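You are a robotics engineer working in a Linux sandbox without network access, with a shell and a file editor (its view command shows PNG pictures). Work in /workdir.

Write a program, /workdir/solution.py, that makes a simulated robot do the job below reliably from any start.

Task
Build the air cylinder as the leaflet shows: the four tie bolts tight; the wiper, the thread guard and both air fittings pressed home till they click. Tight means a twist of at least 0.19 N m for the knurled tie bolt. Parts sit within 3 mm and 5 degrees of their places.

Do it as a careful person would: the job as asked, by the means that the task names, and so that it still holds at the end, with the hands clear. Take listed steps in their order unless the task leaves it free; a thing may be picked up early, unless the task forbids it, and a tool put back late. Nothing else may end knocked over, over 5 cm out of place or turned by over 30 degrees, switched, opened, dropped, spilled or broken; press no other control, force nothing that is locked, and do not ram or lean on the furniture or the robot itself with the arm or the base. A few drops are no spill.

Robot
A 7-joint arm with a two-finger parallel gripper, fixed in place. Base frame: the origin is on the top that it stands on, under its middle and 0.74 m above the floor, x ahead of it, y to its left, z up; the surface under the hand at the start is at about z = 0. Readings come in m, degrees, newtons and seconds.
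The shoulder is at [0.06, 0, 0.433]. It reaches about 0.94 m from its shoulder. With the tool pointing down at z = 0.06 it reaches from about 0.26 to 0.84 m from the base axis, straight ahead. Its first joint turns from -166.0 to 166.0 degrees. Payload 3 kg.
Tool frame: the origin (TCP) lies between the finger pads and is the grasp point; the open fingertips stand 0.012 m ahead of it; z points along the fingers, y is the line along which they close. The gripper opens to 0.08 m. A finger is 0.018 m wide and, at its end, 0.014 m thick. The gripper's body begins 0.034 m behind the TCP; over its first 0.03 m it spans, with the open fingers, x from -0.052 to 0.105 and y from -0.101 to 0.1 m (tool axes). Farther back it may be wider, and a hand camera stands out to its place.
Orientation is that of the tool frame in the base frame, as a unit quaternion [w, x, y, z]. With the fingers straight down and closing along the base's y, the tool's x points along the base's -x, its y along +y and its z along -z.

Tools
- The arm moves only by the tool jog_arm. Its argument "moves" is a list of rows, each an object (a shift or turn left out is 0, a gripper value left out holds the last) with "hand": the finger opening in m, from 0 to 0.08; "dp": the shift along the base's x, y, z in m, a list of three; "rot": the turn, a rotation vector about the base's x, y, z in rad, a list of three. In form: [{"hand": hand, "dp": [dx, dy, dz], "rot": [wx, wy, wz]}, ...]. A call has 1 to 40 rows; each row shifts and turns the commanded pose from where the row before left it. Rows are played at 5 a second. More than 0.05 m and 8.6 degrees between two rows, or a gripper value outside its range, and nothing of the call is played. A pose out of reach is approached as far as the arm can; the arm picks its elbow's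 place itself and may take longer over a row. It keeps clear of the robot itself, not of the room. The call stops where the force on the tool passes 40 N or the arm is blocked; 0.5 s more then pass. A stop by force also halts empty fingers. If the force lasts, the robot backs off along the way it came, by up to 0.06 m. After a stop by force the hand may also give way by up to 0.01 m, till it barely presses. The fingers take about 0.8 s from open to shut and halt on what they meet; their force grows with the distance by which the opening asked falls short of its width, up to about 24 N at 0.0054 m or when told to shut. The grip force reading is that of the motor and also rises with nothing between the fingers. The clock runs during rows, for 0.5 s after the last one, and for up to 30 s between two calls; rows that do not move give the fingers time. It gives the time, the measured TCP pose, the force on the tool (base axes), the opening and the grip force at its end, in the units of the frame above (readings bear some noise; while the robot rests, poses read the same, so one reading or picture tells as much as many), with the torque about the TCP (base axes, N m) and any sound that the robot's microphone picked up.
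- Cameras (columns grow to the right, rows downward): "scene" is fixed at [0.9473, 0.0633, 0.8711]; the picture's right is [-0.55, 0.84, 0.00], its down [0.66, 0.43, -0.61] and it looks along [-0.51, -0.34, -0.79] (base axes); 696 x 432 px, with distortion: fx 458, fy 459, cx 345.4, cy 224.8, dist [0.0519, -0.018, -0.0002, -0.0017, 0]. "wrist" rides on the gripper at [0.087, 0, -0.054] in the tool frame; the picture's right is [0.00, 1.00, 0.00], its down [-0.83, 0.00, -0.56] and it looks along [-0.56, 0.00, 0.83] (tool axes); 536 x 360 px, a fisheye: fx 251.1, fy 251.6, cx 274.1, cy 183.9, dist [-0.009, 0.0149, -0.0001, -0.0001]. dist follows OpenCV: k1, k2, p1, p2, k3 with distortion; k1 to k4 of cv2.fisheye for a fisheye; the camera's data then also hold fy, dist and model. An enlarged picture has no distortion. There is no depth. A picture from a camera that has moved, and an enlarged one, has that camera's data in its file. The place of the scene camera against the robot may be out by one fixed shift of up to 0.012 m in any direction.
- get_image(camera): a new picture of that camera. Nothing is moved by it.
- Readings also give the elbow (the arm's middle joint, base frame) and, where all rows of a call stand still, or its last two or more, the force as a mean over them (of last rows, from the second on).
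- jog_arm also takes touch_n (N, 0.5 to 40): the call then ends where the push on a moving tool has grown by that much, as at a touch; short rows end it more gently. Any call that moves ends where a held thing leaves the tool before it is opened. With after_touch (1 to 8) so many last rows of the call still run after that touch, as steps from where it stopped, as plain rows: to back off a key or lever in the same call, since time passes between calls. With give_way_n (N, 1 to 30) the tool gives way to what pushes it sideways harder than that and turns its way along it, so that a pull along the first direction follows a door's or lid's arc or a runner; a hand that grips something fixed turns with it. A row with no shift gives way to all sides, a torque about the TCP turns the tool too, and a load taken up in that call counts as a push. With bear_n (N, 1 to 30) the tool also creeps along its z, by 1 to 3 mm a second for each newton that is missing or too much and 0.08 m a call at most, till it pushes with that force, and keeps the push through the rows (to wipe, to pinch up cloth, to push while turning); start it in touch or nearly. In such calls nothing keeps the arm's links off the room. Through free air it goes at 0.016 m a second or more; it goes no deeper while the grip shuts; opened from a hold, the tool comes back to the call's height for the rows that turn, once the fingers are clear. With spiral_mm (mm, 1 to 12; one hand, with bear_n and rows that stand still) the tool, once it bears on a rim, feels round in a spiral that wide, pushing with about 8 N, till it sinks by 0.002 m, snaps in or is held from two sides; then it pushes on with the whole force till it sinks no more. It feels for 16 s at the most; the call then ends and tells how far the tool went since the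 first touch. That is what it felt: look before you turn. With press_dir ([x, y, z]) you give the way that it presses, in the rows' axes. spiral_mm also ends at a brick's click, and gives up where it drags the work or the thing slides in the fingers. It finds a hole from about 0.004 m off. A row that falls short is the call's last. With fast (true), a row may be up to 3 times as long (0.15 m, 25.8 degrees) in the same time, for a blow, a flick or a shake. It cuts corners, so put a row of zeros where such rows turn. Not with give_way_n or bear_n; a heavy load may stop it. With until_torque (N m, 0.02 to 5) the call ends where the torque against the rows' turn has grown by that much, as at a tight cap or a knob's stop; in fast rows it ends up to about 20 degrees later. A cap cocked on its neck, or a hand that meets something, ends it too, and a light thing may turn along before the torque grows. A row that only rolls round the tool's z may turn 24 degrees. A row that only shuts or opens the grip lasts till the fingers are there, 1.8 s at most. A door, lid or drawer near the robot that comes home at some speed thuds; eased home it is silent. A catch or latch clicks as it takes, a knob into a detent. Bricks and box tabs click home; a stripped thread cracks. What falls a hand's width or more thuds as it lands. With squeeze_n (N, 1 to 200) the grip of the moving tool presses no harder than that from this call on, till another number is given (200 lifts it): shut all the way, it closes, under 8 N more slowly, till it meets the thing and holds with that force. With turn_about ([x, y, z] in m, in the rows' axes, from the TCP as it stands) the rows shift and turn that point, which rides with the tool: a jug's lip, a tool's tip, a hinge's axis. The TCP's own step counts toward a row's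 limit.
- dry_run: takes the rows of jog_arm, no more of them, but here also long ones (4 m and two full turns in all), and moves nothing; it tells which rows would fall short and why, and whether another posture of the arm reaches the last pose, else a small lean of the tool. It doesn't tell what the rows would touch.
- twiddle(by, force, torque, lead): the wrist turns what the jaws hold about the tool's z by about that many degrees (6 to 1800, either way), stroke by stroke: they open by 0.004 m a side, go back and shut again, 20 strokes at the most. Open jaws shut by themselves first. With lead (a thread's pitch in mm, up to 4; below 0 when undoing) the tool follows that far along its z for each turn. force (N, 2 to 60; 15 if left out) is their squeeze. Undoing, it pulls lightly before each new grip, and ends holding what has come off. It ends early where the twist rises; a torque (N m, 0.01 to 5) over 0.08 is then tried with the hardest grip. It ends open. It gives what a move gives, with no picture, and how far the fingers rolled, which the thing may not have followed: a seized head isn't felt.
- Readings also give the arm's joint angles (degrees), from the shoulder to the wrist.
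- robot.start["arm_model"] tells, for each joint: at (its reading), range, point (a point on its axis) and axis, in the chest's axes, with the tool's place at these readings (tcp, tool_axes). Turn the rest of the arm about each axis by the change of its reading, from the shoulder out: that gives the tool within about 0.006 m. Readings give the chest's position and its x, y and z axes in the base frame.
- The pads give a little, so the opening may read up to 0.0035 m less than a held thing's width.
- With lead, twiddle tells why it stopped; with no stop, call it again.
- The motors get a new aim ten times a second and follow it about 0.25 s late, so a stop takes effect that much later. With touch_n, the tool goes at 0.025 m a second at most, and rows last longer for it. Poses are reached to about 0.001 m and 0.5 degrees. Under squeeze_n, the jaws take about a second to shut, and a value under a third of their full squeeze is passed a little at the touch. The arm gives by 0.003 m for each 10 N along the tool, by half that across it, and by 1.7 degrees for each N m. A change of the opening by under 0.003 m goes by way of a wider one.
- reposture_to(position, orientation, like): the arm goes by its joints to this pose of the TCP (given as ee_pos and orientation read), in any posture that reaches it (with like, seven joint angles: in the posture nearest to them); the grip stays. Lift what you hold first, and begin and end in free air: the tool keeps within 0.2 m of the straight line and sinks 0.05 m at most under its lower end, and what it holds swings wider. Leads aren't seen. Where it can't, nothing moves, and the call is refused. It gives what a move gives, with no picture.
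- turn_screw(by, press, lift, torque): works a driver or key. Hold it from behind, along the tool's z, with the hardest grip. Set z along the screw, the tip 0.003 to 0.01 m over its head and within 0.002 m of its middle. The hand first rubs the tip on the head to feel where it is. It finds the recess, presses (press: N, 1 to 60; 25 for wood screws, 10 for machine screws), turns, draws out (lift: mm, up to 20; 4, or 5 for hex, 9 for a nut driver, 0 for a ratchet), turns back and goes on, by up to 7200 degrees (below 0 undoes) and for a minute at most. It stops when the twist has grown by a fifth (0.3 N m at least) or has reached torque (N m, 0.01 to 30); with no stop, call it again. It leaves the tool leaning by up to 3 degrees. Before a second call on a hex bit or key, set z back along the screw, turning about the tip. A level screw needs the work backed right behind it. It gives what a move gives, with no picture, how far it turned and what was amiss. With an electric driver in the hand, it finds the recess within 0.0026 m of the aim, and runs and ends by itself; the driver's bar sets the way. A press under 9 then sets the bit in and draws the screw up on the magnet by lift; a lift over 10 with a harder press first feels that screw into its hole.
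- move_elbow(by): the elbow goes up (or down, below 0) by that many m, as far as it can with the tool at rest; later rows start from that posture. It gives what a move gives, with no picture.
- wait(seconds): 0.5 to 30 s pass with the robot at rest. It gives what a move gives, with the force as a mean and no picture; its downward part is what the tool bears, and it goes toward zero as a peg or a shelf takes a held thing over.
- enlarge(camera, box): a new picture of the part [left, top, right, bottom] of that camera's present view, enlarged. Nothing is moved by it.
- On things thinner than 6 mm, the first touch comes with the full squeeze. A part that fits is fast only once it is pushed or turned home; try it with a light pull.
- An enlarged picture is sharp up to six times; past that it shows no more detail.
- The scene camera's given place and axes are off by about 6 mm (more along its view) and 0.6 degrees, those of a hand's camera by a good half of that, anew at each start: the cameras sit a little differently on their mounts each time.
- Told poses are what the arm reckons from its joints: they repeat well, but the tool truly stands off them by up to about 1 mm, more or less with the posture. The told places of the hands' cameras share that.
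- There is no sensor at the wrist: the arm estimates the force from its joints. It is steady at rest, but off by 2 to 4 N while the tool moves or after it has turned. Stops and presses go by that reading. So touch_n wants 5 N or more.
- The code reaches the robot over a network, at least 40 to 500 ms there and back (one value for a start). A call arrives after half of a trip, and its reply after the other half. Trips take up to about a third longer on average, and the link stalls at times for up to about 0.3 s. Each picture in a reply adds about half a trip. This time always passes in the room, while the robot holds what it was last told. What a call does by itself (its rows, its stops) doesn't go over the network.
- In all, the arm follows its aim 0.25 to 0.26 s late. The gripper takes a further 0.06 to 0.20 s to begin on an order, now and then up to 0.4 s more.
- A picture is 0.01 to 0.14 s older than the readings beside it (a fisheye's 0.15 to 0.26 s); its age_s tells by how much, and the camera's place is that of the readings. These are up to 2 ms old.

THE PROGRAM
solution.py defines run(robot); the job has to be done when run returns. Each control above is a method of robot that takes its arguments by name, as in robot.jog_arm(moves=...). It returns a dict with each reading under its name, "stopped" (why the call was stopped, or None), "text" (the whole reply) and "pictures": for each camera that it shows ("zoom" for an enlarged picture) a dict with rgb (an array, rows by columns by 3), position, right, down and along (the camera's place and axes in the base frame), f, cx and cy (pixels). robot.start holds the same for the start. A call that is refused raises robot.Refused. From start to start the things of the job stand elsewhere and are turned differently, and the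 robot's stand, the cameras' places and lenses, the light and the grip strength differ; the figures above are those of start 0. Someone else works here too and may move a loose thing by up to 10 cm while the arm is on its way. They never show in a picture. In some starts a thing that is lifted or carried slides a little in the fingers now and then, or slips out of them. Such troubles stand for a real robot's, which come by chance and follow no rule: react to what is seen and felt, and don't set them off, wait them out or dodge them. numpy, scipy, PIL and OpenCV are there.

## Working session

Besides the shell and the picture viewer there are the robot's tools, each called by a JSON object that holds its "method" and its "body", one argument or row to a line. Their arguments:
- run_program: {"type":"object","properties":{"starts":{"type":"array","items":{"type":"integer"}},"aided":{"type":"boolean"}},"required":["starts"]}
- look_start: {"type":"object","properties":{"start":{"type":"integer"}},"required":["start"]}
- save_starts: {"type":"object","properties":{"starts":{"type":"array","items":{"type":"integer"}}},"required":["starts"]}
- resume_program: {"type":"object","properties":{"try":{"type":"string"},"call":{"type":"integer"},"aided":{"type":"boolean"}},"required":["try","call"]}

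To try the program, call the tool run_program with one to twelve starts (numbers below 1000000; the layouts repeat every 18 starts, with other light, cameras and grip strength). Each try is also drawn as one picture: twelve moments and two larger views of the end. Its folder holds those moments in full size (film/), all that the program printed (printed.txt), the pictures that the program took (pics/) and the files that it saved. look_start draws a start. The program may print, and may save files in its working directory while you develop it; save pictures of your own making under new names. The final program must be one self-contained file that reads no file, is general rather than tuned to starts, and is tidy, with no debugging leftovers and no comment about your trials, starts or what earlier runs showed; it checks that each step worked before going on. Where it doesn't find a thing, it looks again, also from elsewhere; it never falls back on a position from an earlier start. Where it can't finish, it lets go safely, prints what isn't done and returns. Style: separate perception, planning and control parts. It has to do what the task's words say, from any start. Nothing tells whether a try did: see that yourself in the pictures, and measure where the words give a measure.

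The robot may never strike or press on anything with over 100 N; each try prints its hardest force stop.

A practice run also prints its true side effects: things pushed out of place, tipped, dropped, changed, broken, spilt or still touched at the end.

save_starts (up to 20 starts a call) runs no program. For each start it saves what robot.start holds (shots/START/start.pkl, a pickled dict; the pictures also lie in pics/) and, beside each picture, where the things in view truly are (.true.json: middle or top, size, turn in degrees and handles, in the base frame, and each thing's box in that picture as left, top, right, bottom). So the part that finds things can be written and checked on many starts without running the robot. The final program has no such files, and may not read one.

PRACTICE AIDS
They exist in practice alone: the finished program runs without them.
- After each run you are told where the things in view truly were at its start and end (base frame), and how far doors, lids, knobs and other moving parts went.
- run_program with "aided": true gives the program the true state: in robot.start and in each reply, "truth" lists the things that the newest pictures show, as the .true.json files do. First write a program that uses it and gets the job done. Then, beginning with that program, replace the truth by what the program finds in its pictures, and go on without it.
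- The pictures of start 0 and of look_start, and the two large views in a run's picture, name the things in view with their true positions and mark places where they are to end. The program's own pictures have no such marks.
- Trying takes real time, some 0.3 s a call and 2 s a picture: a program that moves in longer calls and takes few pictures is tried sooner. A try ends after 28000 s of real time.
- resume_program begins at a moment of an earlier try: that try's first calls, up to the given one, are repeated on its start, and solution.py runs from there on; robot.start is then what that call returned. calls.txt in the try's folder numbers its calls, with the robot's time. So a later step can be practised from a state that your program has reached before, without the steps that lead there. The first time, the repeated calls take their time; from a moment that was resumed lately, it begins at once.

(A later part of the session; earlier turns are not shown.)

```bash
cd /workdir; ls; wc -l src/*.py; ls dev; ls tries 2>/dev/null | tail -30; cat /tmp/m1.txt | tail -30; echo; cat /tmp/m2.txt | tail -30; echo; cat /tmp/mockall.txt | tail -30
```

```text
dev
pics
runs
shots
solution.py
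src
start0
   107 src/a_head.py
   178 src/b_shapes.py
   115 src/c_parts.py
   157 src/d_view.py
   134 src/e_search.py
   214 src/f_bench.py
   105 src/g_kin.py
   173 src/h_plan.py
   142 src/i_grasp.py
   138 src/k_arm.py
   241 src/l_handler.py
   288 src/m_job.py
  1992 total
aik.py
base.py
by.py
by2.py
c1.py
c2.py
c3.py
c4.py
c5.py
c6.py
c7.py
c8.py
cal.pkl
dbg.py
ed.py
g1.py
g2.py
g3.py
g4.py
k1.py
lay.py
lay2.py
layouts.pkl
lg.sh
lib.py
mk.sh
mkplan.py
mock.py
mock2.py
mock3.py
mock4.py
mockall.sh
mont.py
orth.py
p1.py
p2.py
p3.py
p4.py
pole.py
pr.py
q1.py
q2.py
q3.py
q4.py
q5.py
q6.py
q7.py
q8.py
res.py
s1.py
show.py
snaps.pkl
src_011
sum.sh
sum2.py
t1.py
t2.py
t3.py
t4.py
t5.py
t6.py
t7.py
t8.py
tr.py
util.py
x_bolt.py
x_drop.py
x_null.py
x_one.py
x_plan.py
x_probe.py
0 0 yellow end stop lay 15 [455. 600.] 90 ok c0 s90 c32 [] 14
1 0 yellow end stop lay 8 [169. 340.] 90 ok c-38 s88 c25 [] 27
2 0 yellow end stop lay 15 [427. 574.] 90 ok c18 s16 c0 [] 90
3 0 yellow end stop lay 14 [527. 293.] 90 ok c-43 [] 51
4 0 yellow end stop lay 13 [264. 743.] 90 ok c29 [] 59
5 0 yellow end stop lay 12 [769.  85.] 90 ok c-30 s88 c25 [] 88
6 0 yellow end stop lay 8 [158. 334.] 90 ok c-38 s88 c25 [] 47
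7 0 yellow end stop lay 17 [611.  76.] 90 ok c-43 [] 8
8 0 yellow end stop lay 12 [624.  94.] 90 ok c-48 s90 c-43 [] 23
9 0 yellow end stop lay 7 [446. 367.] 90 ok c-48 s90 c-43 [] 80
0 4 stroke spacer lay 15 [344. 682.] 90 ok c-38 [] 13
1 4 stroke spacer lay 8 [222. 300.] 90 ok c-10 [] 10
2 4 stroke spacer lay 15 [256. 543.] 90 ok c25 s90 c-30 [] 85
3 4 stroke spacer lay 14 [512. 428.] 90 ok c-38 [] 7
4 4 stroke spacer lay 13 [361. 553.] 90 ok c-43 [] 12
5 4 stroke spacer lay 12 [544. 337.] 90 ok c-30 [] 9
6 4 stroke spacer lay 8 [213. 293.] 90 ok c-10 [] 6
7 4 stroke spacer lay 17 [574.   5.] 90 ok c-43 [] 16
8 4 stroke spacer lay 12 [537. 306.] 90 ok c-38 [] 15
9 4 stroke spacer lay 7 [369. 532.] 90 ok c25 [] 22
0 12 bronze rod bush lay 15 [355. 201.] 180 FAIL it needs a new grip c-10 s178 c-38 s178 c-38 s178 c-38 s178 c-38 s178 [] 173
1 12 bronze rod bush lay 8 [303. 186.] 180 FAIL it needs a new grip c-43 s177 c-38 s178 c-38 s178 c-38 s178 c-38 s178 [] 291
2 12 bronze rod bush lay 15 [292.  49.] 78 ok c-30 c-30 s83 c-43 [] 329
3 12 bronze rod bush lay 14 [ 227. -112.] 78 ok c-38 s88 c-43 [] 172
4 12 bronze rod bush lay 13 [240. -46.] 180 FAIL it needs a new grip c-30 s178 c-38 s178 c-38 s178 c-38 s178 c-38 s178 [] 554
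5 12 bronze rod bush lay 12 [319. -54.] 180 FAIL it needs a new grip c-20 s180 c-38 s178 c-38 s178 c-38 s178 c-43 s177 [] 181
6 12 bronze rod bush lay 8 [399. 186.] 180 FAIL it needs a new grip c-30 s178 c-38 s178 c-38 s178 c-38 s178 c-38 s178 [] 182
7 12 bronze rod bush lay 17 [ 327. -127.] 180 FAIL it needs a new grip c-43 s177 c-38 s178 c-38 s178 c-38 s178 c-38 s178 [] 169
8 12 bronze rod bush lay 12 [386. -86.] 78 ok c0 s90 c-43 [] 54
9 12 bronze rod bush lay 7 [ 87. 284.] 180 FAIL it needs a new grip c-38 s178 c-38 s178 c-38 s178 c-38 s178 c-38 s178 [] 155

0 13 rod wiper lay 15 [474. 251.] 180 FAIL it needs a new grip c-20 s180 c-38 s178 c-38 s178 c-43 s177 c-43 s177 [] 387
1 13 rod wiper lay 8 [388. 211.] 180 FAIL it needs a new grip c-38 s178 c-38 s178 c-38 s178 c-38 s178 c-38 s178 [] 344
2 13 rod wiper lay 15 [455. 209.] 180 FAIL it needs a new grip c-20 s180 c-38 s178 c-38 s178 c-43 s177 c-43 s177 [] 181
3 13 rod wiper lay 14 [276.  52.] 90 ok c-30 s88 c-56 [] 91
4 13 rod wiper lay 13 [455. 148.] 180 FAIL it needs a new grip c-20 s180 c-38 s178 c-38 s178 c-43 s177 c-43 s177 [] 782
5 13 rod wiper lay 12 [344. 153.] 180 FAIL it needs a new grip c-43 s177 c-38 s178 c-38 s178 c-38 s178 c-38 s178 [] 496
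6 13 rod wiper lay 8 [468. 168.] 180 FAIL it needs a new grip c-20 s180 c-38 s178 c-38 s178 c-43 s177 c-43 s177 [] 232
7 13 rod wiper lay 17 [ 314. -145.] 180 FAIL it needs a new grip c-38 s178 c-38 s178 c-38 s178 c-38 s178 c-38 s178 [] 177
8 13 rod wiper lay 12 [365. 140.] 180 FAIL it needs a new grip c-43 s177 c-38 s178 c-38 s178 c-38 s178 c-38 s178 [] 210
9 13 rod wiper lay 7 [224. -58.] 180 FAIL it needs a new grip c-43 s177 c-38 s178 c-38 s178 c-38 s178 c-38 s178 [] 117
0 14 red thread guard lay 15 [249. 667.] 180 FAIL it needs a new grip c-38 s178 c-38 s178 c-38 s178 c-38 s178 c-38 s178 [] 95
1 14 red thread guard lay 8 [356. 548.] 90 ok c-30 [] 18
2 14 red thread guard lay 15 [187. 513.] 90 ok c-20 [] 18
3 14 red thread guard lay 14 [200. 593.] 90 ok c-38 [] 17
4 14 red thread guard lay 13 [465. 543.] 180 FAIL it needs a new grip c-43 s177 c-38 s178 c-38 s178 c-38 s178 c-38 s178 [] 88
5 14 red thread guard lay 12 [632. 116.] 180 FAIL it needs a new grip c-38 s178 c-38 s178 c-38 s178 c-38 s178 c-38 s178 [] 83
6 14 red thread guard lay 8 [181. 528.] 180 FAIL it needs a new grip c-38 s178 c-38 s178 c-38 s178 c-38 s178 c-38 s178 [] 98
7 14 red thread guard lay 17 [483.  77.] 180 FAIL it needs a new grip c-43 s177 c-38 s178 c-38 s178 c-38 s178 c-38 s178 [] 70
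8 14 red thread guard lay 12 [745. 125.] 90 ok c-38 [] 7
9 14 red thread guard lay 7 [331. 571.] 180 FAIL it needs a new grip c-38 s178 c-38 s178 c-38 s178 c-38 s178 c-38 s178 [] 76
0 15 yellow air fitting lay 15 [330.  75.] 180 ok c-38 s114 c-38 [] 28
1 15 yellow air fitting lay 8 [356. 196.] 180 ok c-43 s113 c-38 [] 28
2 15 yellow air fitting lay 15 [ 372. -132.] 90 ok c-38 [] 4
3 15 yellow air fitting lay 14 [279.  69.] 180 ok c-20 s132 c-38 [] 25
4 15 yellow air fitting lay 13 [445.  67.] 180 ok c-38 s114 c-38 [] 29
5 15 yellow air fitting lay 12 [335. -46.] 180 FAIL there is no way to put it down c-10 [] 31
6 15 yellow air fitting lay 8 [218. -61.] 180 ok c-43 s113 c-38 [] 33
7 15 yellow air fitting lay 17 [ 354. -181.] 180 ok c-38 s114 c-38 [] 38
8 15 yellow air fitting lay 12 [ 256. -142.] 90 ok c0 [] 3
9 15 yellow air fitting lay 7 [345.  21.] 180 ok c-43 s109 c-38 [] 36

2 0!! 0!! 0!! 0!! 0!! 0!! -52!! -48!! 0!! 0!! -10!! 0!! 0ff!!!!!v!v!!!v!v!! [(164, 0), (162, 1), (142, 152), (155, 0)] 10!! 0!! 0!! -57!! calls 333 cpu 163
6 0!! 0!! 10!! -10!! -10!! -10!! -56!! -10!v!v 0!! 0!! 18!!v! 0!! 18fffff!!!!!!!!!!!! [(166, -1), (140, -153), (148, 150), (160, 0)] 0!! 10!! 0!! -45!! calls 331 cpu 258
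4 0!! 0!! 0!! 0!! 0!! 18!! -56!! 0!! 0!! 0!! 0!! 0!! 0!!!!!!!!!!!! [(144, 0), (141, 0), (152, 0), (134, 0)] 25!v! 0!! 0!! -57!! calls 331 cpu 171
0 0!! 0!! 0!! 0!! 0!! 0!! -56!! 0!! 0!! 0!! 0!! 0!! 0!!!!!!!!!!!! [(137, -1), (136, 0), (147, 1), (128, 0)] 0!! -10!! 0!! -57!! calls 327 cpu 152
1 0!! 0!! 18!! 18!! 0!! 0!! -56!! 0!! 0!! 0!! 0!! -10!! 0!!!!!!!!!!!! [(129, 0), (123, 1), (136, 0), (117, 1)] 0!! 0!! 0!! -57!! calls 327 cpu 116
3 0!! 0!! 10!! 0!! 0!! 0!! -56!! 0!! 0!! 0!! 0!! 0!! 0!!!!!!!!!!!! [(151, 0), (149, 0), (159, 1), (142, 0)] 0!! 0!! 0!! -57!! calls 327 cpu 118
5 -10!! 0!! 0!! 0!! -10!! 0!! -56!! -48!! 0!! 0!! -10!! 0!! 0ff!!!!!v!!!!v!v!! [(159, 0), (161, 0), (138, -154), (152, 0)] 0!! -10!! 0!! -57!! calls 331 cpu 125
7 0!! 0!! 0!! 0!! 0!! 0!! -56!! -30!! 0!! 0!! 0!! 0!! 0!!!!!!!!!!!! [(157, 0), (157, 0), (166, 0), (149, 0)] 0!! 0!! 0!! -57!! calls 328 cpu 159
8 0!! 0!! 18!! 0!! 0!! 0!! -56!! -30!! 0!! 0!! 0!! 0!! 25!!!!!!!!!!!v!v [(151, 0), (149, 0), (159, 1), (142, 0)] 18!! 0!! 0!! -57!! calls 332 cpu 157
```

```bash
cd /workdir; ps aux | grep -c "[m]ock"; cat src/a_head.py src/c_parts.py src/k_arm.py
```

```text
9
"""Builds the air cylinder of the leaflet with a 7-joint arm, a parallel gripper and a wrist camera.

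The file has five parts: geometry helpers, the models of the parts, perception, planning and
control, and at the end the job itself. Poses are 4 x 4 matrices in the robot's base frame.
Lengths are in metres and angles in degrees, but the drawings of the parts are in millimetres.
"""
import contextlib
import itertools
import re
from dataclasses import dataclass, replace
from functools import cache, cached_property, partial

import cv2
import numpy as np
from scipy import ndimage, optimize, spatial
from scipy.spatial.transform import Rotation

# ======================================================================================
# Geometry
# ======================================================================================

MM = 1e-3
UP = np.array([0.0, 0.0, 1.0])


def unit(v):
    v = np.asarray(v, float)
    return v / np.maximum(np.linalg.norm(v, axis=-1, keepdims=True), 1e-12)


def norm(v):
    return float(np.linalg.norm(v))


def wrap(angle):
    return (angle + 180.0) % 360.0 - 180.0


def frame(axes=None, origin=(0.0, 0.0, 0.0)):
    pose = np.eye(4)
    if axes is not None:
        pose[:3, :3] = axes
    pose[:3, 3] = origin
    return pose


def turn(axis, angle):
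    """The rotation matrix for a turn about 'x', 'y' or 'z'."""
    c, s = np.cos(np.radians(angle)), np.sin(np.radians(angle))
    i, j = {"x": (1, 2), "y": (2, 0), "z": (0, 1)}[axis]
    axes = np.eye(3)
    axes[i, i], axes[i, j], axes[j, i], axes[j, j] = c, -s, s, c
    return axes


def from_rotvec(vector):
    return cv2.Rodrigues(np.asarray(vector, float))[0]


def to_rotvec(axes):
    return Rotation.from_matrix(axes).as_rotvec()


def inverse(pose):
    return frame(pose[:3, :3].T, -pose[:3, :3].T @ pose[:3, 3])


def apply(pose, points):
    return np.asarray(points, float) @ pose[:3, :3].T + pose[:3, 3]


def shifted(pose, shift):
    return frame(pose[:3, :3], pose[:3, 3] + shift)


def raised(pose, height):
    return shifted(pose, height * UP)


def at_height(pose, z):
    return raised(pose, z - pose[2, 3])


def nudged(pose, change, pivot=(0.0, 0.0, 0.0)):
    """The pose shifted by change[:3] and turned by change[3:] about its own point pivot."""
    rotation, centre = from_rotvec(change[3:]), apply(pose, pivot)
    return frame(rotation @ pose[:3, :3], centre + rotation @ (pose[:3, 3] - centre) + change[:3])


def heading(pose):
    return float(np.degrees(np.arctan2(pose[1, 0], pose[0, 0])))


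def tilt(pose):
    return float(np.degrees(np.arccos(np.clip(pose[2, 2], -1.0, 1.0))))


def angle_between(a, b):
    return float(np.degrees(norm(to_rotvec(a[:3, :3] @ b[:3, :3].T))))


def aligning(a, b):
    """The smallest rotation that takes the direction a to b."""
    axis = np.cross(a, b)
    return from_rotvec(unit(axis) * np.arctan2(norm(axis), np.dot(a, b)))


BOLT_HOLES = ((34, 34), (-34, -34), (34, -34), (-34, 34))
PORT = (62, 0)
END_CAP = [(44, 16), (44, 39), (39, 44), (-39, 44), (-44, 39), (-44, -39), (-39, -44), (39, -44), (44, -39),
           (44, -16), (80, -16), (80, 16)]


@dataclass(eq=False)
class Kind:
    """A kind of thing. Its own frame has its origin at the foot of its upright axis."""
    name: str
    shape: Shape
    colour: str = None
    face: tuple = (0, 0)  # radius and height (mm) of a circle on the face by which it is known
    level: float = 0.0  # the height (m) of its foot where it is laid out
    symmetry: int = 0  # the turn that leaves its looks the same; 0 for any
    sunk: bool = False  # whether it is laid out in a hole of the block
    reversible: bool = False

    def handier(self, hold):
        """A reversible part's top is whichever end is nearer to the hand."""
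        return self.shape.flipped(hold) if self.reversible and hold[2, 2] > 0 else hold


BASE = Kind("base", Shape(
    Prism(END_CAP, 10, 36),
    bores=[*(drilling(hole, 3.25, 0.95, 36, 15) for hole in BOLT_HOLES), drilling(PORT, 5.15, 0.95, 36, 15),
           drilling((0, 0), 28.8, 1, 36, 27)]), "blue", (36, 36), symmetry=360)
STOP = Kind("yellow end stop", Shape(tube(15, 0, 14, 1.1)), "yellow", (10, 14), reversible=True)
SEAL = Kind("barrel seal", Shape(tube(28.2, 22, 4.4, 0.75)), "black", (25, 4.4), level=0.010, reversible=True)
ROD = Kind("piston rod", Shape(Lathe(
    [(0, 0), (23.2, 0), (24.7, 1.5), (24.7, 3.4), (24.7, 6.6), (24.7, 13.4), (24.7, 16.6), (24.7, 18.5), (23.2, 20),
     (8, 20), (8, 134.1), (6.8, 135.3), (5.8, 135.3), (5.8, 148.5), (4.8, 149.5), (0, 149.5)])), "grey", (17, 20))
SENSOR_RING = Kind("sensor ring", Shape(tube(21, 8.3, 9, 1)), "green", (15, 9), reversible=True)
SPACER = Kind("stroke spacer", Shape(tube(13, 8.3, 18, 1)), "white", (10.7, 18), reversible=True)
BUMPER = Kind("bumper ring", Shape(tube(16, 8.3, 10, 1)), "orange", (12, 10), reversible=True)
BARREL = Kind("cylinder barrel", Shape(tube(28.5, 25.1, 90, 0.85)), "grey", (26.8, 90), reversible=True)
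HEAD = Kind("cylinder head", Shape(
    Prism(END_CAP, 7, 25), Lathe([(0, 0), (23.8, 0), (24.8, 1), (24.8, 7.5), (18, 7.5), (18, 25), (18, 40), (17, 41), (0, 41)]),
    bores=[*(drilling(hole, 3.45, 1.2, 25, 6) for hole in BOLT_HOLES), drilling(PORT, 5.15, 0.95, 25, 10),
           drilling((0, 0), 11.15, 1, 41, -1)],
    sides=[("y", 0), ("y", -90), ("y", 180), ("x", 90), ("x", -90)]), "blue", (32, 25), symmetry=360)
BOLT_THREAD = (2.9, 18.5)
BOLT = Kind("tie bolt", Shape(Lathe(
    [(0, 0), (2.2, 0), (2.9, 0.7), BOLT_THREAD, (2.9, 115), (6.3, 115), (6.3, 129), (12.4, 129), (12.4, 145), (0, 145)])),
    "black", (8, 145), level=0.005, sunk=True)
BUSH = Kind("bronze rod bush", Shape(Lathe(
    [(8.25, 0), (10, 0), (11, 1), (11, 20), (15, 20), (15, 27.4), (14.4, 28), (8.85, 28), (8.25, 27.4)])),
    "bronze", (11.7, 28))
WIPER = Kind("rod wiper", Shape(Lathe(
    [(19, 0), (21.45, 0), (22, 0.55), (22, 17.15), (21.15, 18), (9.15, 18), (8.5, 17.35), (8.5, 15), (18.3, 15), (18.3, 0.7)])),
    "black", (15, 18))
GUARD = Kind("red thread guard", Shape(Lathe(
    [(0, 16), (6.2, 16), (6.2, 0.95), (7.15, 0), (9.5, 0), (9.5, 18.4), (7.9, 20), (0, 20)])), "red", (5, 20))
FITTING = Shape(Lathe(
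    [(0, 0), (4.15, 0), (5, 0.85), (5, 11), (7.7, 11), (8.5, 11.8), (8.5, 22.2), (7.7, 23), (8.5, 23.8), (8.5, 31.15),
     (7.65, 32), (3.75, 32), (2.9, 31.15), (2.9, 23.85), (0, 23.85)]))
YELLOW_FITTING = Kind("yellow air fitting", FITTING, "yellow", (5.7, 32), level=0.029, sunk=True)
GREEN_FITTING = Kind("green air fitting", FITTING, "green", (5.7, 32), level=0.029, sunk=True)

FIXTURE = Kind("fixture", Shape(box(-64, 89, -94, 94, 0, 10), box(-12, 12, 44, 75, 10, 24), box(-12, 12, -75, -44, 10, 24)))
BLOCK = Kind("bolt block", Shape(box(-115, 115, -50, 50, 0, 40)), "wood", (20, 40), symmetry=180)
SEAL_REST = Kind("seal rest", Shape(box(-40, 40, -20, 20, 0, 3), box(-40, 40, 12, 20, 3, 10), box(-40, 40, -20, -12, 3, 10)),
                 "white", (10, 10), symmetry=180)
LEAFLET = Kind("leaflet", Shape(box(-303, 0, -215, 215, -2, 0)))
LEAFLET_LEAN = 60
WALL = Kind("wall", Shape(box(-1, 0, -450, 450, 0, 700)))
STAND = Kind("robot's stand", Shape(
    box(-205, 147, -127, 217, 66, 101), Lathe([(0, 100), (30, 100), (30, 800), (0, 800)], (-160, 180)),
    Lathe([(0, 100), (106, 100), (106, 130), (106, 155), (106, 180), (106, 205), (88, 290), (88, 350), (75, 420), (0, 420)],
          (60, 0)), grain=12))
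FINGER = Shape(box(-9.7, 9.7, 0, 15.5, -7, 12.7), box(-11.5, 11.5, 0, 22, -17, -6), box(-12, 12, 0, 27, -34, -16))
PAD_MIDDLE = (0, 0, 0.006)


@dataclass
class Step:
    """One part of the leaflet: where it goes and how it is handled. Lengths are in mm."""
    kind: Kind
    mate: Kind  # what it is aimed by
    seat: tuple  # where its foot comes to rest, in the mate's frame
    width: float  # its width where it is gripped
    grip: tuple  # the heights on it of the fingertips and of the top of the gripped stretch
    gates: tuple  # the heights over its seat at which it meets a rim
    pitches: tuple = (0,)  # leans of the hand with which it can be put in, the best first
    release: float = 0.0  # the height over its seat below which the hand cannot follow it
    slack: float = 1.8  # how far short of that it may stop
    headroom: float = 22.0  # how far over the first rim it is aimed
    overhang: float = 0.0  # how far ahead of the pads' middle it is held
    skew: float = 0.0  # how far from square to its axis it is gripped, when it lies on its side
    centre: tuple = (0, 0)  # how far from its axis it is gripped
    yaw: float = 0.0
    clicks: bool = False


STEPS = (
    Step(STOP, BASE, (0, 0, 22.3), 30, (10, 14), (5,), release=4.5, slack=2.5),
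    Step(SEAL, BASE, (0, 0, 27.3), 56.4, (1.7, 4.4), (9,), release=7.5, slack=2.5),
    Step(ROD, BASE, (0, 0, 36), 16, (112, 134), (0,)),
    Step(SENSOR_RING, ROD, (0, 0, 20.3), 42, (2, 9), (115.3,), release=87, slack=15),
    Step(SPACER, ROD, (0, 0, 29.5), 26, (7, 18), (106.3,), release=73, slack=15),
    Step(BUMPER, ROD, (0, 0, 47.5), 32, (2, 10), (88.3,), release=60, slack=15),
    Step(BARREL, BASE, (0, 0, 31.6), 57, (66, 90), (33.4, 24.4, 4.4), pitches=(-52, -48, -60), slack=2.2),
    Step(HEAD, BASE, (0, 0, 114.8), 36, (31, 41), (57, 7), yaw=90),
    *(Step(BOLT, HEAD, (*hole, -84.3), 24.8, (132.5, 145), (109.3, 5.7)) for hole in BOLT_HOLES),
    Step(BUSH, HEAD, (0, 0, 21), 30, (21.5, 28), (36, 20)),
    Step(WIPER, HEAD, (0, 0, 35), 44, (4, 18), (6.5,), clicks=True),
    Step(GUARD, HEAD, (0, 0, 57.1), 19, (6, 20), (13.6,), clicks=True),
    Step(YELLOW_FITTING, HEAD, (*PORT, 14), 17, (17, 32), (11,), clicks=True),
    Step(GREEN_FITTING, BASE, (*PORT, 25), 17, (19, 32), (11,), pitches=(-57, -63, -69, -45), headroom=10, overhang=4.5, clicks=True),
)
BOLT_TRAVEL = 6.08  # mm of thread from where a bolt comes to rest in its hole to where it is tight
BOLT_PITCH = 1.0
BOLT_SINK = 0.95


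# ======================================================================================
# Control
# ======================================================================================

class Setback(Exception):
    """A step did not go as planned."""


class Hindered(Setback):
    """The arm could not go where it was sent."""


class Slipped(Setback):
    """The held part has left the hand."""


class Arm:
    """The arm's moves and its last readings. Its joints stick a little, so moves are reckoned
    from the commanded pose (aim) and not from the measured one."""

    STILL = {"rot": [0.0, 0.0, 0.0]}
    SHUT = 0.0025

    def __init__(self, robot):
        self.robot, self.kinematics = robot, Kinematics(robot.start)
        self.gripping = False
        self.clicks = 0  # how many catches were heard to take, less those that were heard to give way
        self.note(robot.start)

    def note(self, reply, aim=None, at_rest=False):
        """Takes in a reply. Returns why the call was stopped, or None."""
        self.reply, self.at_rest = reply, at_rest
        self.pose, self.joints, self.opening = tool_of(reply), np.array(reply["joint angles"]), reply["opening"]
        self.aim = self.pose if aim is None or reply["stopped"] else aim
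        for sounds in re.findall(r"^heard.*", reply["text"], re.MULTILINE):
            self.clicks += sounds.count("click") + sounds.count("snap") - sounds.count("pop")
        if self.gripping and self.opening < self.SHUT:
            self.gripping = False
            raise Slipped("it slipped out of the fingers")
        return reply["stopped"]

    @property
    def stance(self):
        return Stance(self.aim, self.joints)

    def rest(self):
        if not self.at_rest:
            self.note(self.robot.wait(seconds=0.5), self.aim, True)

    def path(self, poses, hand=None, **options):
        """Goes through the poses, five a second. Returns why it was stopped, or None."""
        poses = [self.aim, *poses]
        rows = [{"dp": (b - a)[:3, 3].tolist(), "rot": to_rotvec(b[:3, :3] @ a[:3, :3].T).tolist()} for a, b in zip(poses, poses[1:])]
        if hand is not None:
            rows[0]["hand"] = float(hand)
        stopped = self.note(self.robot.jog_arm(moves=[*rows, self.STILL], **options), poses[-1], True)
        if stopped and "on the row's line" in stopped:
            way = unit(poses[-1][:3, 3] - poses[0][:3, 3])
            self.aim = shifted(poses[-1], way * (way @ (self.pose - poses[-1])[:3, 3]))
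        return stopped

    def line(self, goal, speed=0.2, **options):
        """Moves straight to goal. Returns why it was stopped, or None."""
        change = np.r_[(goal - self.aim)[:3, 3], to_rotvec(goal[:3, :3] @ self.aim[:3, :3].T)]
        count = int(np.clip(np.ceil(max(norm(change[:3]) / (0.2 * speed), norm(change[3:]) / 0.1)), 1, 39))
        return self.path([nudged(self.aim, change * row / count) for row in range(1, count + 1)], **options)

    def move(self, goal, speed=0.2, **options):
        """Moves straight to goal through free air."""
        self.expect(goal, self.line(goal, min(speed, 0.12) if self.gripping else speed, **options))

    def swing(self, stance):
        """Goes by the joints; a swing that is refused as too wide is made in halves."""
        orientation = np.roll(Rotation.from_matrix(stance.pose[:3, :3]).as_quat(), 1)
        try:
            reply = self.robot.reposture_to(
                position=stance.pose[:3, 3].tolist(), orientation=orientation.tolist(), like=stance.joints.tolist())
        except self.robot.Refused as refusal:
            if np.abs(stance.joints - self.joints).max() < 20:
                raise Hindered(f"the arm found no way ({refusal})") from None
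            self.swing_to((self.joints + stance.joints) / 2)
            self.swing(stance)
        else:
            self.expect(stance.pose, self.note(reply, stance.pose))

    def swing_to(self, joints):
        self.swing(Stance(self.kinematics.forward(joints)[0], joints))

    def expect(self, pose, stopped):
        if stopped and "left the tool" in stopped:
            raise Slipped("it has left the fingers")
        if stopped or norm(pose[:3, 3] - self.pose[:3, 3]) > 0.012:
            self.aim = self.pose
            raise Hindered(f"the arm fell short ({stopped or 'out of reach'})")

    def lower(self, goal, rims):
        """Sinks to goal till it touches, slowly where it passes rims (heights over goal)."""
        height, heights = self.aim[2, 3] - goal[2, 3], []
        while height > 0 or not heights:
            free = min((height - rim - 0.003 for rim in rims if height > rim - 0.0025), default=1.0)
            height = max(height - np.clip(free, 0.0015, 0.045), 0.0)
            heights.append(height)
        return self.path([raised(goal, height) for height in heights], touch_n=7)

    def press(self, depth, force):
        """Pushes straight down, slowly, by depth or till the push has grown by force."""
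        return self.line(raised(self.aim, -depth), 0.005, touch_n=force)

    def open_hand(self, opening):
        self.gripping = False
        self.note(self.robot.jog_arm(moves=[{"hand": float(opening)}, self.STILL]), self.aim, True)

    def shut_hand(self):
        self.open_hand(0.0)
        self.gripping = self.opening >= self.SHUT

    def unwind(self):
        """Rolls the hand away from its stops, since near them the elbow strays aside."""
        wound = self.joints[6] - self.kinematics.limits[6].mean()
        if abs(wound) > 100:
            self.move(self.aim @ frame(turn("z", -0.8 * wound)))

    def screw(self, angle, torque):
        """Turns the bolt between the fingers by angle at most, with the hardest grip, so that the pads do not
        slip before the twist is felt. Returns how far they turned, and the twist (N m) at which they
        stopped: 0 if the bolt still runs freely, None if something else stopped them."""
        opening = self.opening
        stopped = self.note(self.robot.twiddle(by=float(angle), force=60, torque=torque, lead=BOLT_PITCH))
        rolled = self.reply.get("fingers rolled", 0.0)
        if self.opening < opening - 4 * MM:
            self.open_hand(opening)
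        if not stopped:
            return rolled, 0.0
        if slip := re.search(r"at about ([\d.]+) N m", stopped):
            return rolled, float(slip[1])
        return rolled, torque if "twist" in stopped else None
```

```bash
cd /workdir; cat src/l_handler.py
```

```text
def favouring(items, test):
    """First the items that pass the test, then the others."""
    others = []
    for item in items:
        if test(item):
            yield item
        else:
            others.append(item)
    yield from others


def has_moved(before, after):
    return after is not None and (before is None or norm(after[:3, 3] - before[:3, 3]) > 0.012)


class Handler:
    """Travelling, looking, gripping and letting go."""

    CLEAR_HEIGHT = 0.205
    SCANT = 0.04, 0.006  # the least height and air of a route

    def __init__(self, robot):
        self.arm, self.camera, self.bench = Arm(robot), Camera(robot), Bench()
        self.held, self.hold, self.grip_used = None, None, None
        self.target, self.spoilt = self.arm.pose, []

    def space(self, *without, **options):
        load = (self.held.kind.shape, self.hold) if self.held else None
        return Space(self.arm.kinematics, self.bench.bodies(self.held, *without), self.arm.opening, load, **options)

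    def is_unspoilt(self, stance):
        """Whether the stance differs from all those with which something has gone wrong."""
        return all(norm((stance.pose - pose)[:3, 3]) > 0.04 or angle_between(stance.pose, pose) > 22 for pose in self.spoilt)

    def set_out(self, space, stances, floor=None):
        """Goes to the top of the way down to the first stance that has a route; returns that way."""
        drawn_up = space.kinematics.upright(self.arm.joints)
        if not space.route(self.arm.stance, [Stance(space.kinematics.forward(drawn_up)[0], drawn_up)], *self.SCANT):
            self.withdraw()
            self.arm.line(raised(self.arm.aim, 0.06), touch_n=10)
        goals, again = itertools.tee(itertools.islice(favouring(stances, self.is_unspoilt), 12))
        route = (space.route(self.arm.stance, goals, floor or self.bench.floor(self.held), Space.FREE_AIR)
                 or space.route(self.arm.stance, again, *self.SCANT))
        if route is None:
            return None
        up, vias, down = route
        self.follow(up)
        self.target = down[-1].pose
        for joints in vias:
            self.arm.swing_to(joints)
        self.arm.swing(down[0])
        return down

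    def follow(self, way):
        for stance in (way or ())[1:]:
            self.arm.move(stance.pose)
        return bool(way)

    def go_to(self, space, stances, floor=None):
        return self.follow(self.set_out(space, stances, floor))

    def withdraw(self):
        """Lifts the hand above all parts."""
        if not self.follow(self.space().way_up(self.arm.stance, self.CLEAR_HEIGHT)):
            self.arm.line(self.arm.aim @ frame(None, (0, 0, -0.04)), touch_n=10)

    def ready_hand(self, step):
        if abs(self.arm.opening - opening_for(step)) > 2 * MM:
            self.withdraw()
            self.arm.open_hand(opening_for(step))

    def look(self, point, radius):
        self.arm.rest()
        view = self.camera.take(self.arm.pose, self.arm.opening, point, radius)
        if self.held:
            self.held.pose = view.tool @ self.hold
        return view

    def visit(self, point, distance, floor=None, **options):
        space, floor = self.space(), floor or self.bench.floor()
        return self.go_to(space, space.viewpoints(self.camera.mount, point, distance, floor, self.arm.joints, **options), floor)

    def find_base(self):
        """Looks down from where the hand is, and then round about."""
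        above = at_height(self.arm.pose, 0.42)
        self.arm.line(above)
        bearing = self.arm.kinematics.bearing(above[:3, 3])
        for yaw, pitch in ((0, -15), (0, 10), (90, 10), (180, 10), (-90, 10)):
            stance = self.space().stance(tool_pose(above[:3, 3], bearing + yaw, pitch))
            if stance:
                self.arm.swing(stance)
                if self.bench.find_base(self.look(apply(stance.pose, (-0.07, 0, 0.4)), 0.32)):
                    return
        raise Setback("the base was not found")

    def calibrate(self):
        """Learns the camera's mount and the base's pose from views of the base from all sides."""
        base, sightings = self.bench.base, []
        bearing = self.arm.kinematics.bearing(base.middle)
        for yaw, distance in ((-90, 0.24), (0, 0.24), (90, 0.24), (180, 0.24), (135, 0.34), (-45, 0.34),
                              (45, 0.28), (150, 0.28), (-70, 0.28)):
            if self.visit(base.middle, distance, yaws=[bearing + yaw]):
                view = self.look(base.middle, 0.085)
                guesses = [slide(view, BASE.shape, raised(base.pose, z * MM), 0.018) for z in (-6, -2, 2, 6)]
                fit = fit_base(view, max(guesses, key=lambda guess: guess.support).pose)
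                if fit.support > 0.5:
                    sightings.append((view, fit.pose))
            if len(sightings) == 6:
                break
        if len(sightings) < 3:
            raise Setback("the base was not seen clearly enough to calibrate the camera")
        pose, spread = self.camera.calibrate(sightings)
        dbg('calibrated', len(sightings), spread / MM, pose[:3, 3] / MM, heading(pose))
        self.bench.set_base(pose)
        if spread > MM:
            raise Setback("the views of the base disagree")

    def find_leaflet(self):
        for yaw in (180, 160, 200):
            middle = self.bench.leaflet.middle
            if self.visit(middle, 0.42, 0.28, yaws=[heading(self.bench.base.pose) + yaw]):
                if self.bench.find_leaflet(self.look(middle, 0.35)):
                    return

    def overviews(self):
        """Yields wide views that cover the bench between them."""
        kinematics = self.arm.kinematics
        for x, y in ((-0.09, 0), (-0.09, 0.32), (0.16, 0.32), (0.16, 0), (0.16, -0.32), (-0.09, -0.32)):
            point = apply(self.bench.base.pose, (x, y, 0))
            point += max(0.27 - kinematics.distance(point), 0) * turn("z", kinematics.bearing(point))[:, 0]
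            if self.visit(point, 0.5, 0.25):
                yield self.look(point, 0.26)

    def views_round(self, point, distance, radius, blockers=()):
        """Yields views of a point from two sides."""
        yaws = np.arange(0, 360, 30)
        for _ in range(2):
            if any(self.visit(point, distance + more, yaws=yaws, blockers=blockers) for more in (0, 0.07, 0.14, 0.21)):
                yaws = tool_yaw(self.arm.aim) + np.arange(90, 271, 30)
                yield self.look(point, radius)

    def seek(self, thing):
        """Looks for a thing round where it last was, and then all over the bench."""
        nearby = self.views_round(thing.middle * (1, 1, 0.5), 0.36, 0.17) if thing.pose is not None else ()
        best = Fit(None)
        for view in itertools.chain(nearby, self.overviews()):
            self.bench.notice(view)
            if thing.support:
                return
            for fit in self.bench.search_astray(view, thing)[:1] if thing.astray else ():
                dbg('candidate', fit.support, fit.evidence, tilt(fit.pose))
                best = max(best, self.pinpoint(thing, view, fit), key=lambda fit: fit.support)
            if best.support > SURE_FIT:
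                break
        if best.support < FAIR_FIT:
            thing.astray = True
            raise Setback("it was not found")
        reverse = thing.kind.reversible and tilt(best.pose) > 135
        thing.pose, thing.support = thing.kind.shape.flipped(best.pose) if reverse else best.pose, best.support

    def pinpoint(self, thing, wide, guess):
        """Makes out from close by whether a thing that is astray lies where a wide view suggests, and how."""
        shape, others = thing.kind.shape, self.bench.bodies(thing)
        views = [*self.views_round(apply(guess.pose, shape.middle), 0.24, shape.reach + 0.03, others), wide, wide][:2]
        fits = [triangulate(pair, shape, fit.pose, others) for pair in (views, views[::-1])
                for fit in (guess, *self.bench.search_astray(pair[0], thing)[:2])]
        dbg('pinpoint', guess.pose[:3, 3] / MM, [(round(tilt(fit.pose)), round(float(fit.support), 2), round(fit.evidence)) for fit in fits])
        return max(fits, key=lambda fit: fit.evidence)

    def approach(self, step, thing, way):
        """Looks whether anything has been moved, and then follows the way down to close before
        the thing. Returns the pose at which to grip."""
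        before = [part.pose for part in self.bench.parts]
        self.bench.notice(self.look(thing.middle, 0.2))
        if not thing.support or any(has_moved(pose, part.pose) for pose, part in zip(before, self.bench.parts)):
            raise Setback("something has been moved")
        self.follow(way)
        fit = self.bench.fit(self.look(thing.middle, thing.kind.shape.reach + 0.008), thing, thing.pose, 0.005)
        dbg('close look', fit.support, (fit.pose - thing.pose)[:3, 3] / MM, tilt(fit.pose), 'pitch', tool_pitch(self.arm.aim))
        if fit.support < 0.4:
            thing.support = 0.0
            self.spoilt.append(self.target)
            raise Setback("it is not where it was seen")
        aim = self.arm.aim
        planned, grasp = (grasp_pose(step, pose, tool_yaw(aim), tool_pitch(aim)) for pose in (thing.pose, fit.pose))
        thing.pose = fit.pose
        self.arm.move(shifted(grasp, 0.8 * (aim - planned)[:3, 3]))
        return grasp

    def grip(self, step, thing, grasp):
        """Grips the thing and lifts it free."""
        arm = self.arm
        thing.support = 0.0
        arm.move(grasp, touch_n=8)
        arm.shut_hand()
        if not -4.5 < arm.opening / MM - step.width < 1.5:
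            arm.open_hand(opening_for(step))
            raise Setback("the fingers did not close on it")
        hold = inverse(arm.pose) @ thing.pose
        hold[1, 3] -= apply(hold, np.r_[step.centre, np.mean(step.grip)] * MM)[1]
        self.held, self.hold, self.grip_used = thing, thing.kind.handier(hold), step
        arm.move(raised(arm.aim, lift_for(thing.kind)), 0.06)
        if thing.astray:
            self.withdraw()
            self.measure_hold(swivel=96)

    def measure_hold(self, swivel=18):
        """Looks how the part sits between the fingers."""
        shape = self.held.kind.shape
        view = self.look(apply(self.arm.pose @ self.hold, shape.middle), shape.reach * (1 + swivel / 180))
        fit = fit_held(view, shape, self.hold, self.bench.bodies(self.held), swivel)
        pose = fit_thread(view, fit.pose) if self.held.kind is BOLT else fit.pose
        dbg('hold', fit.support, *([(inverse(view.tool) @ pose - self.hold)[:3, 3] / MM, pitch_of(inverse(view.tool) @ pose)] if pose is not None else ['NO THREAD']))
        if fit.support > 0.4 and pose is not None:
            self.hold, self.held.pose = inverse(view.tool) @ pose, pose

    def let_go(self):
        self.arm.open_hand(min(self.arm.opening + 0.007, 0.08))
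        self.lose()

    def lose(self):
        """Notes that the part has left the hand, and has yet to be seen again."""
        self.held.pose, self.held.support, self.held.astray = self.arm.pose @ self.hold, 0.0, True
        self.held = None

    def set_down(self):
        """Puts the held part down on a free patch of the table."""
        space = self.space()
        spot = free_spot(space, self.bench.base.pose, self.arm.pose[:3, 3])
        stances = set_downs(space, STEPS[self.bench.parts.index(self.held)], self.hold, spot, self.arm.joints)
        if not self.go_to(space, filter(None, (space.beside(low, 0.015 * UP) for low in stances))):
            raise Setback("there is no way to put it down")
        self.arm.lower(raised(self.arm.aim, -0.018), [0.003])
        dbg('set down', spot / MM, 'pitch', tool_pitch(self.arm.pose), tilt(self.arm.pose @ self.hold))
        thing, known = self.held, not self.held.astray
        self.let_go()
        if known and tilt(thing.pose) < 5 and not thing.kind.level:
            thing.pose = frame(turn("z", heading(thing.pose)), thing.pose[:3, 3] * (1, 1, 0))
            thing.support, thing.astray = FAIR_FIT, False
```

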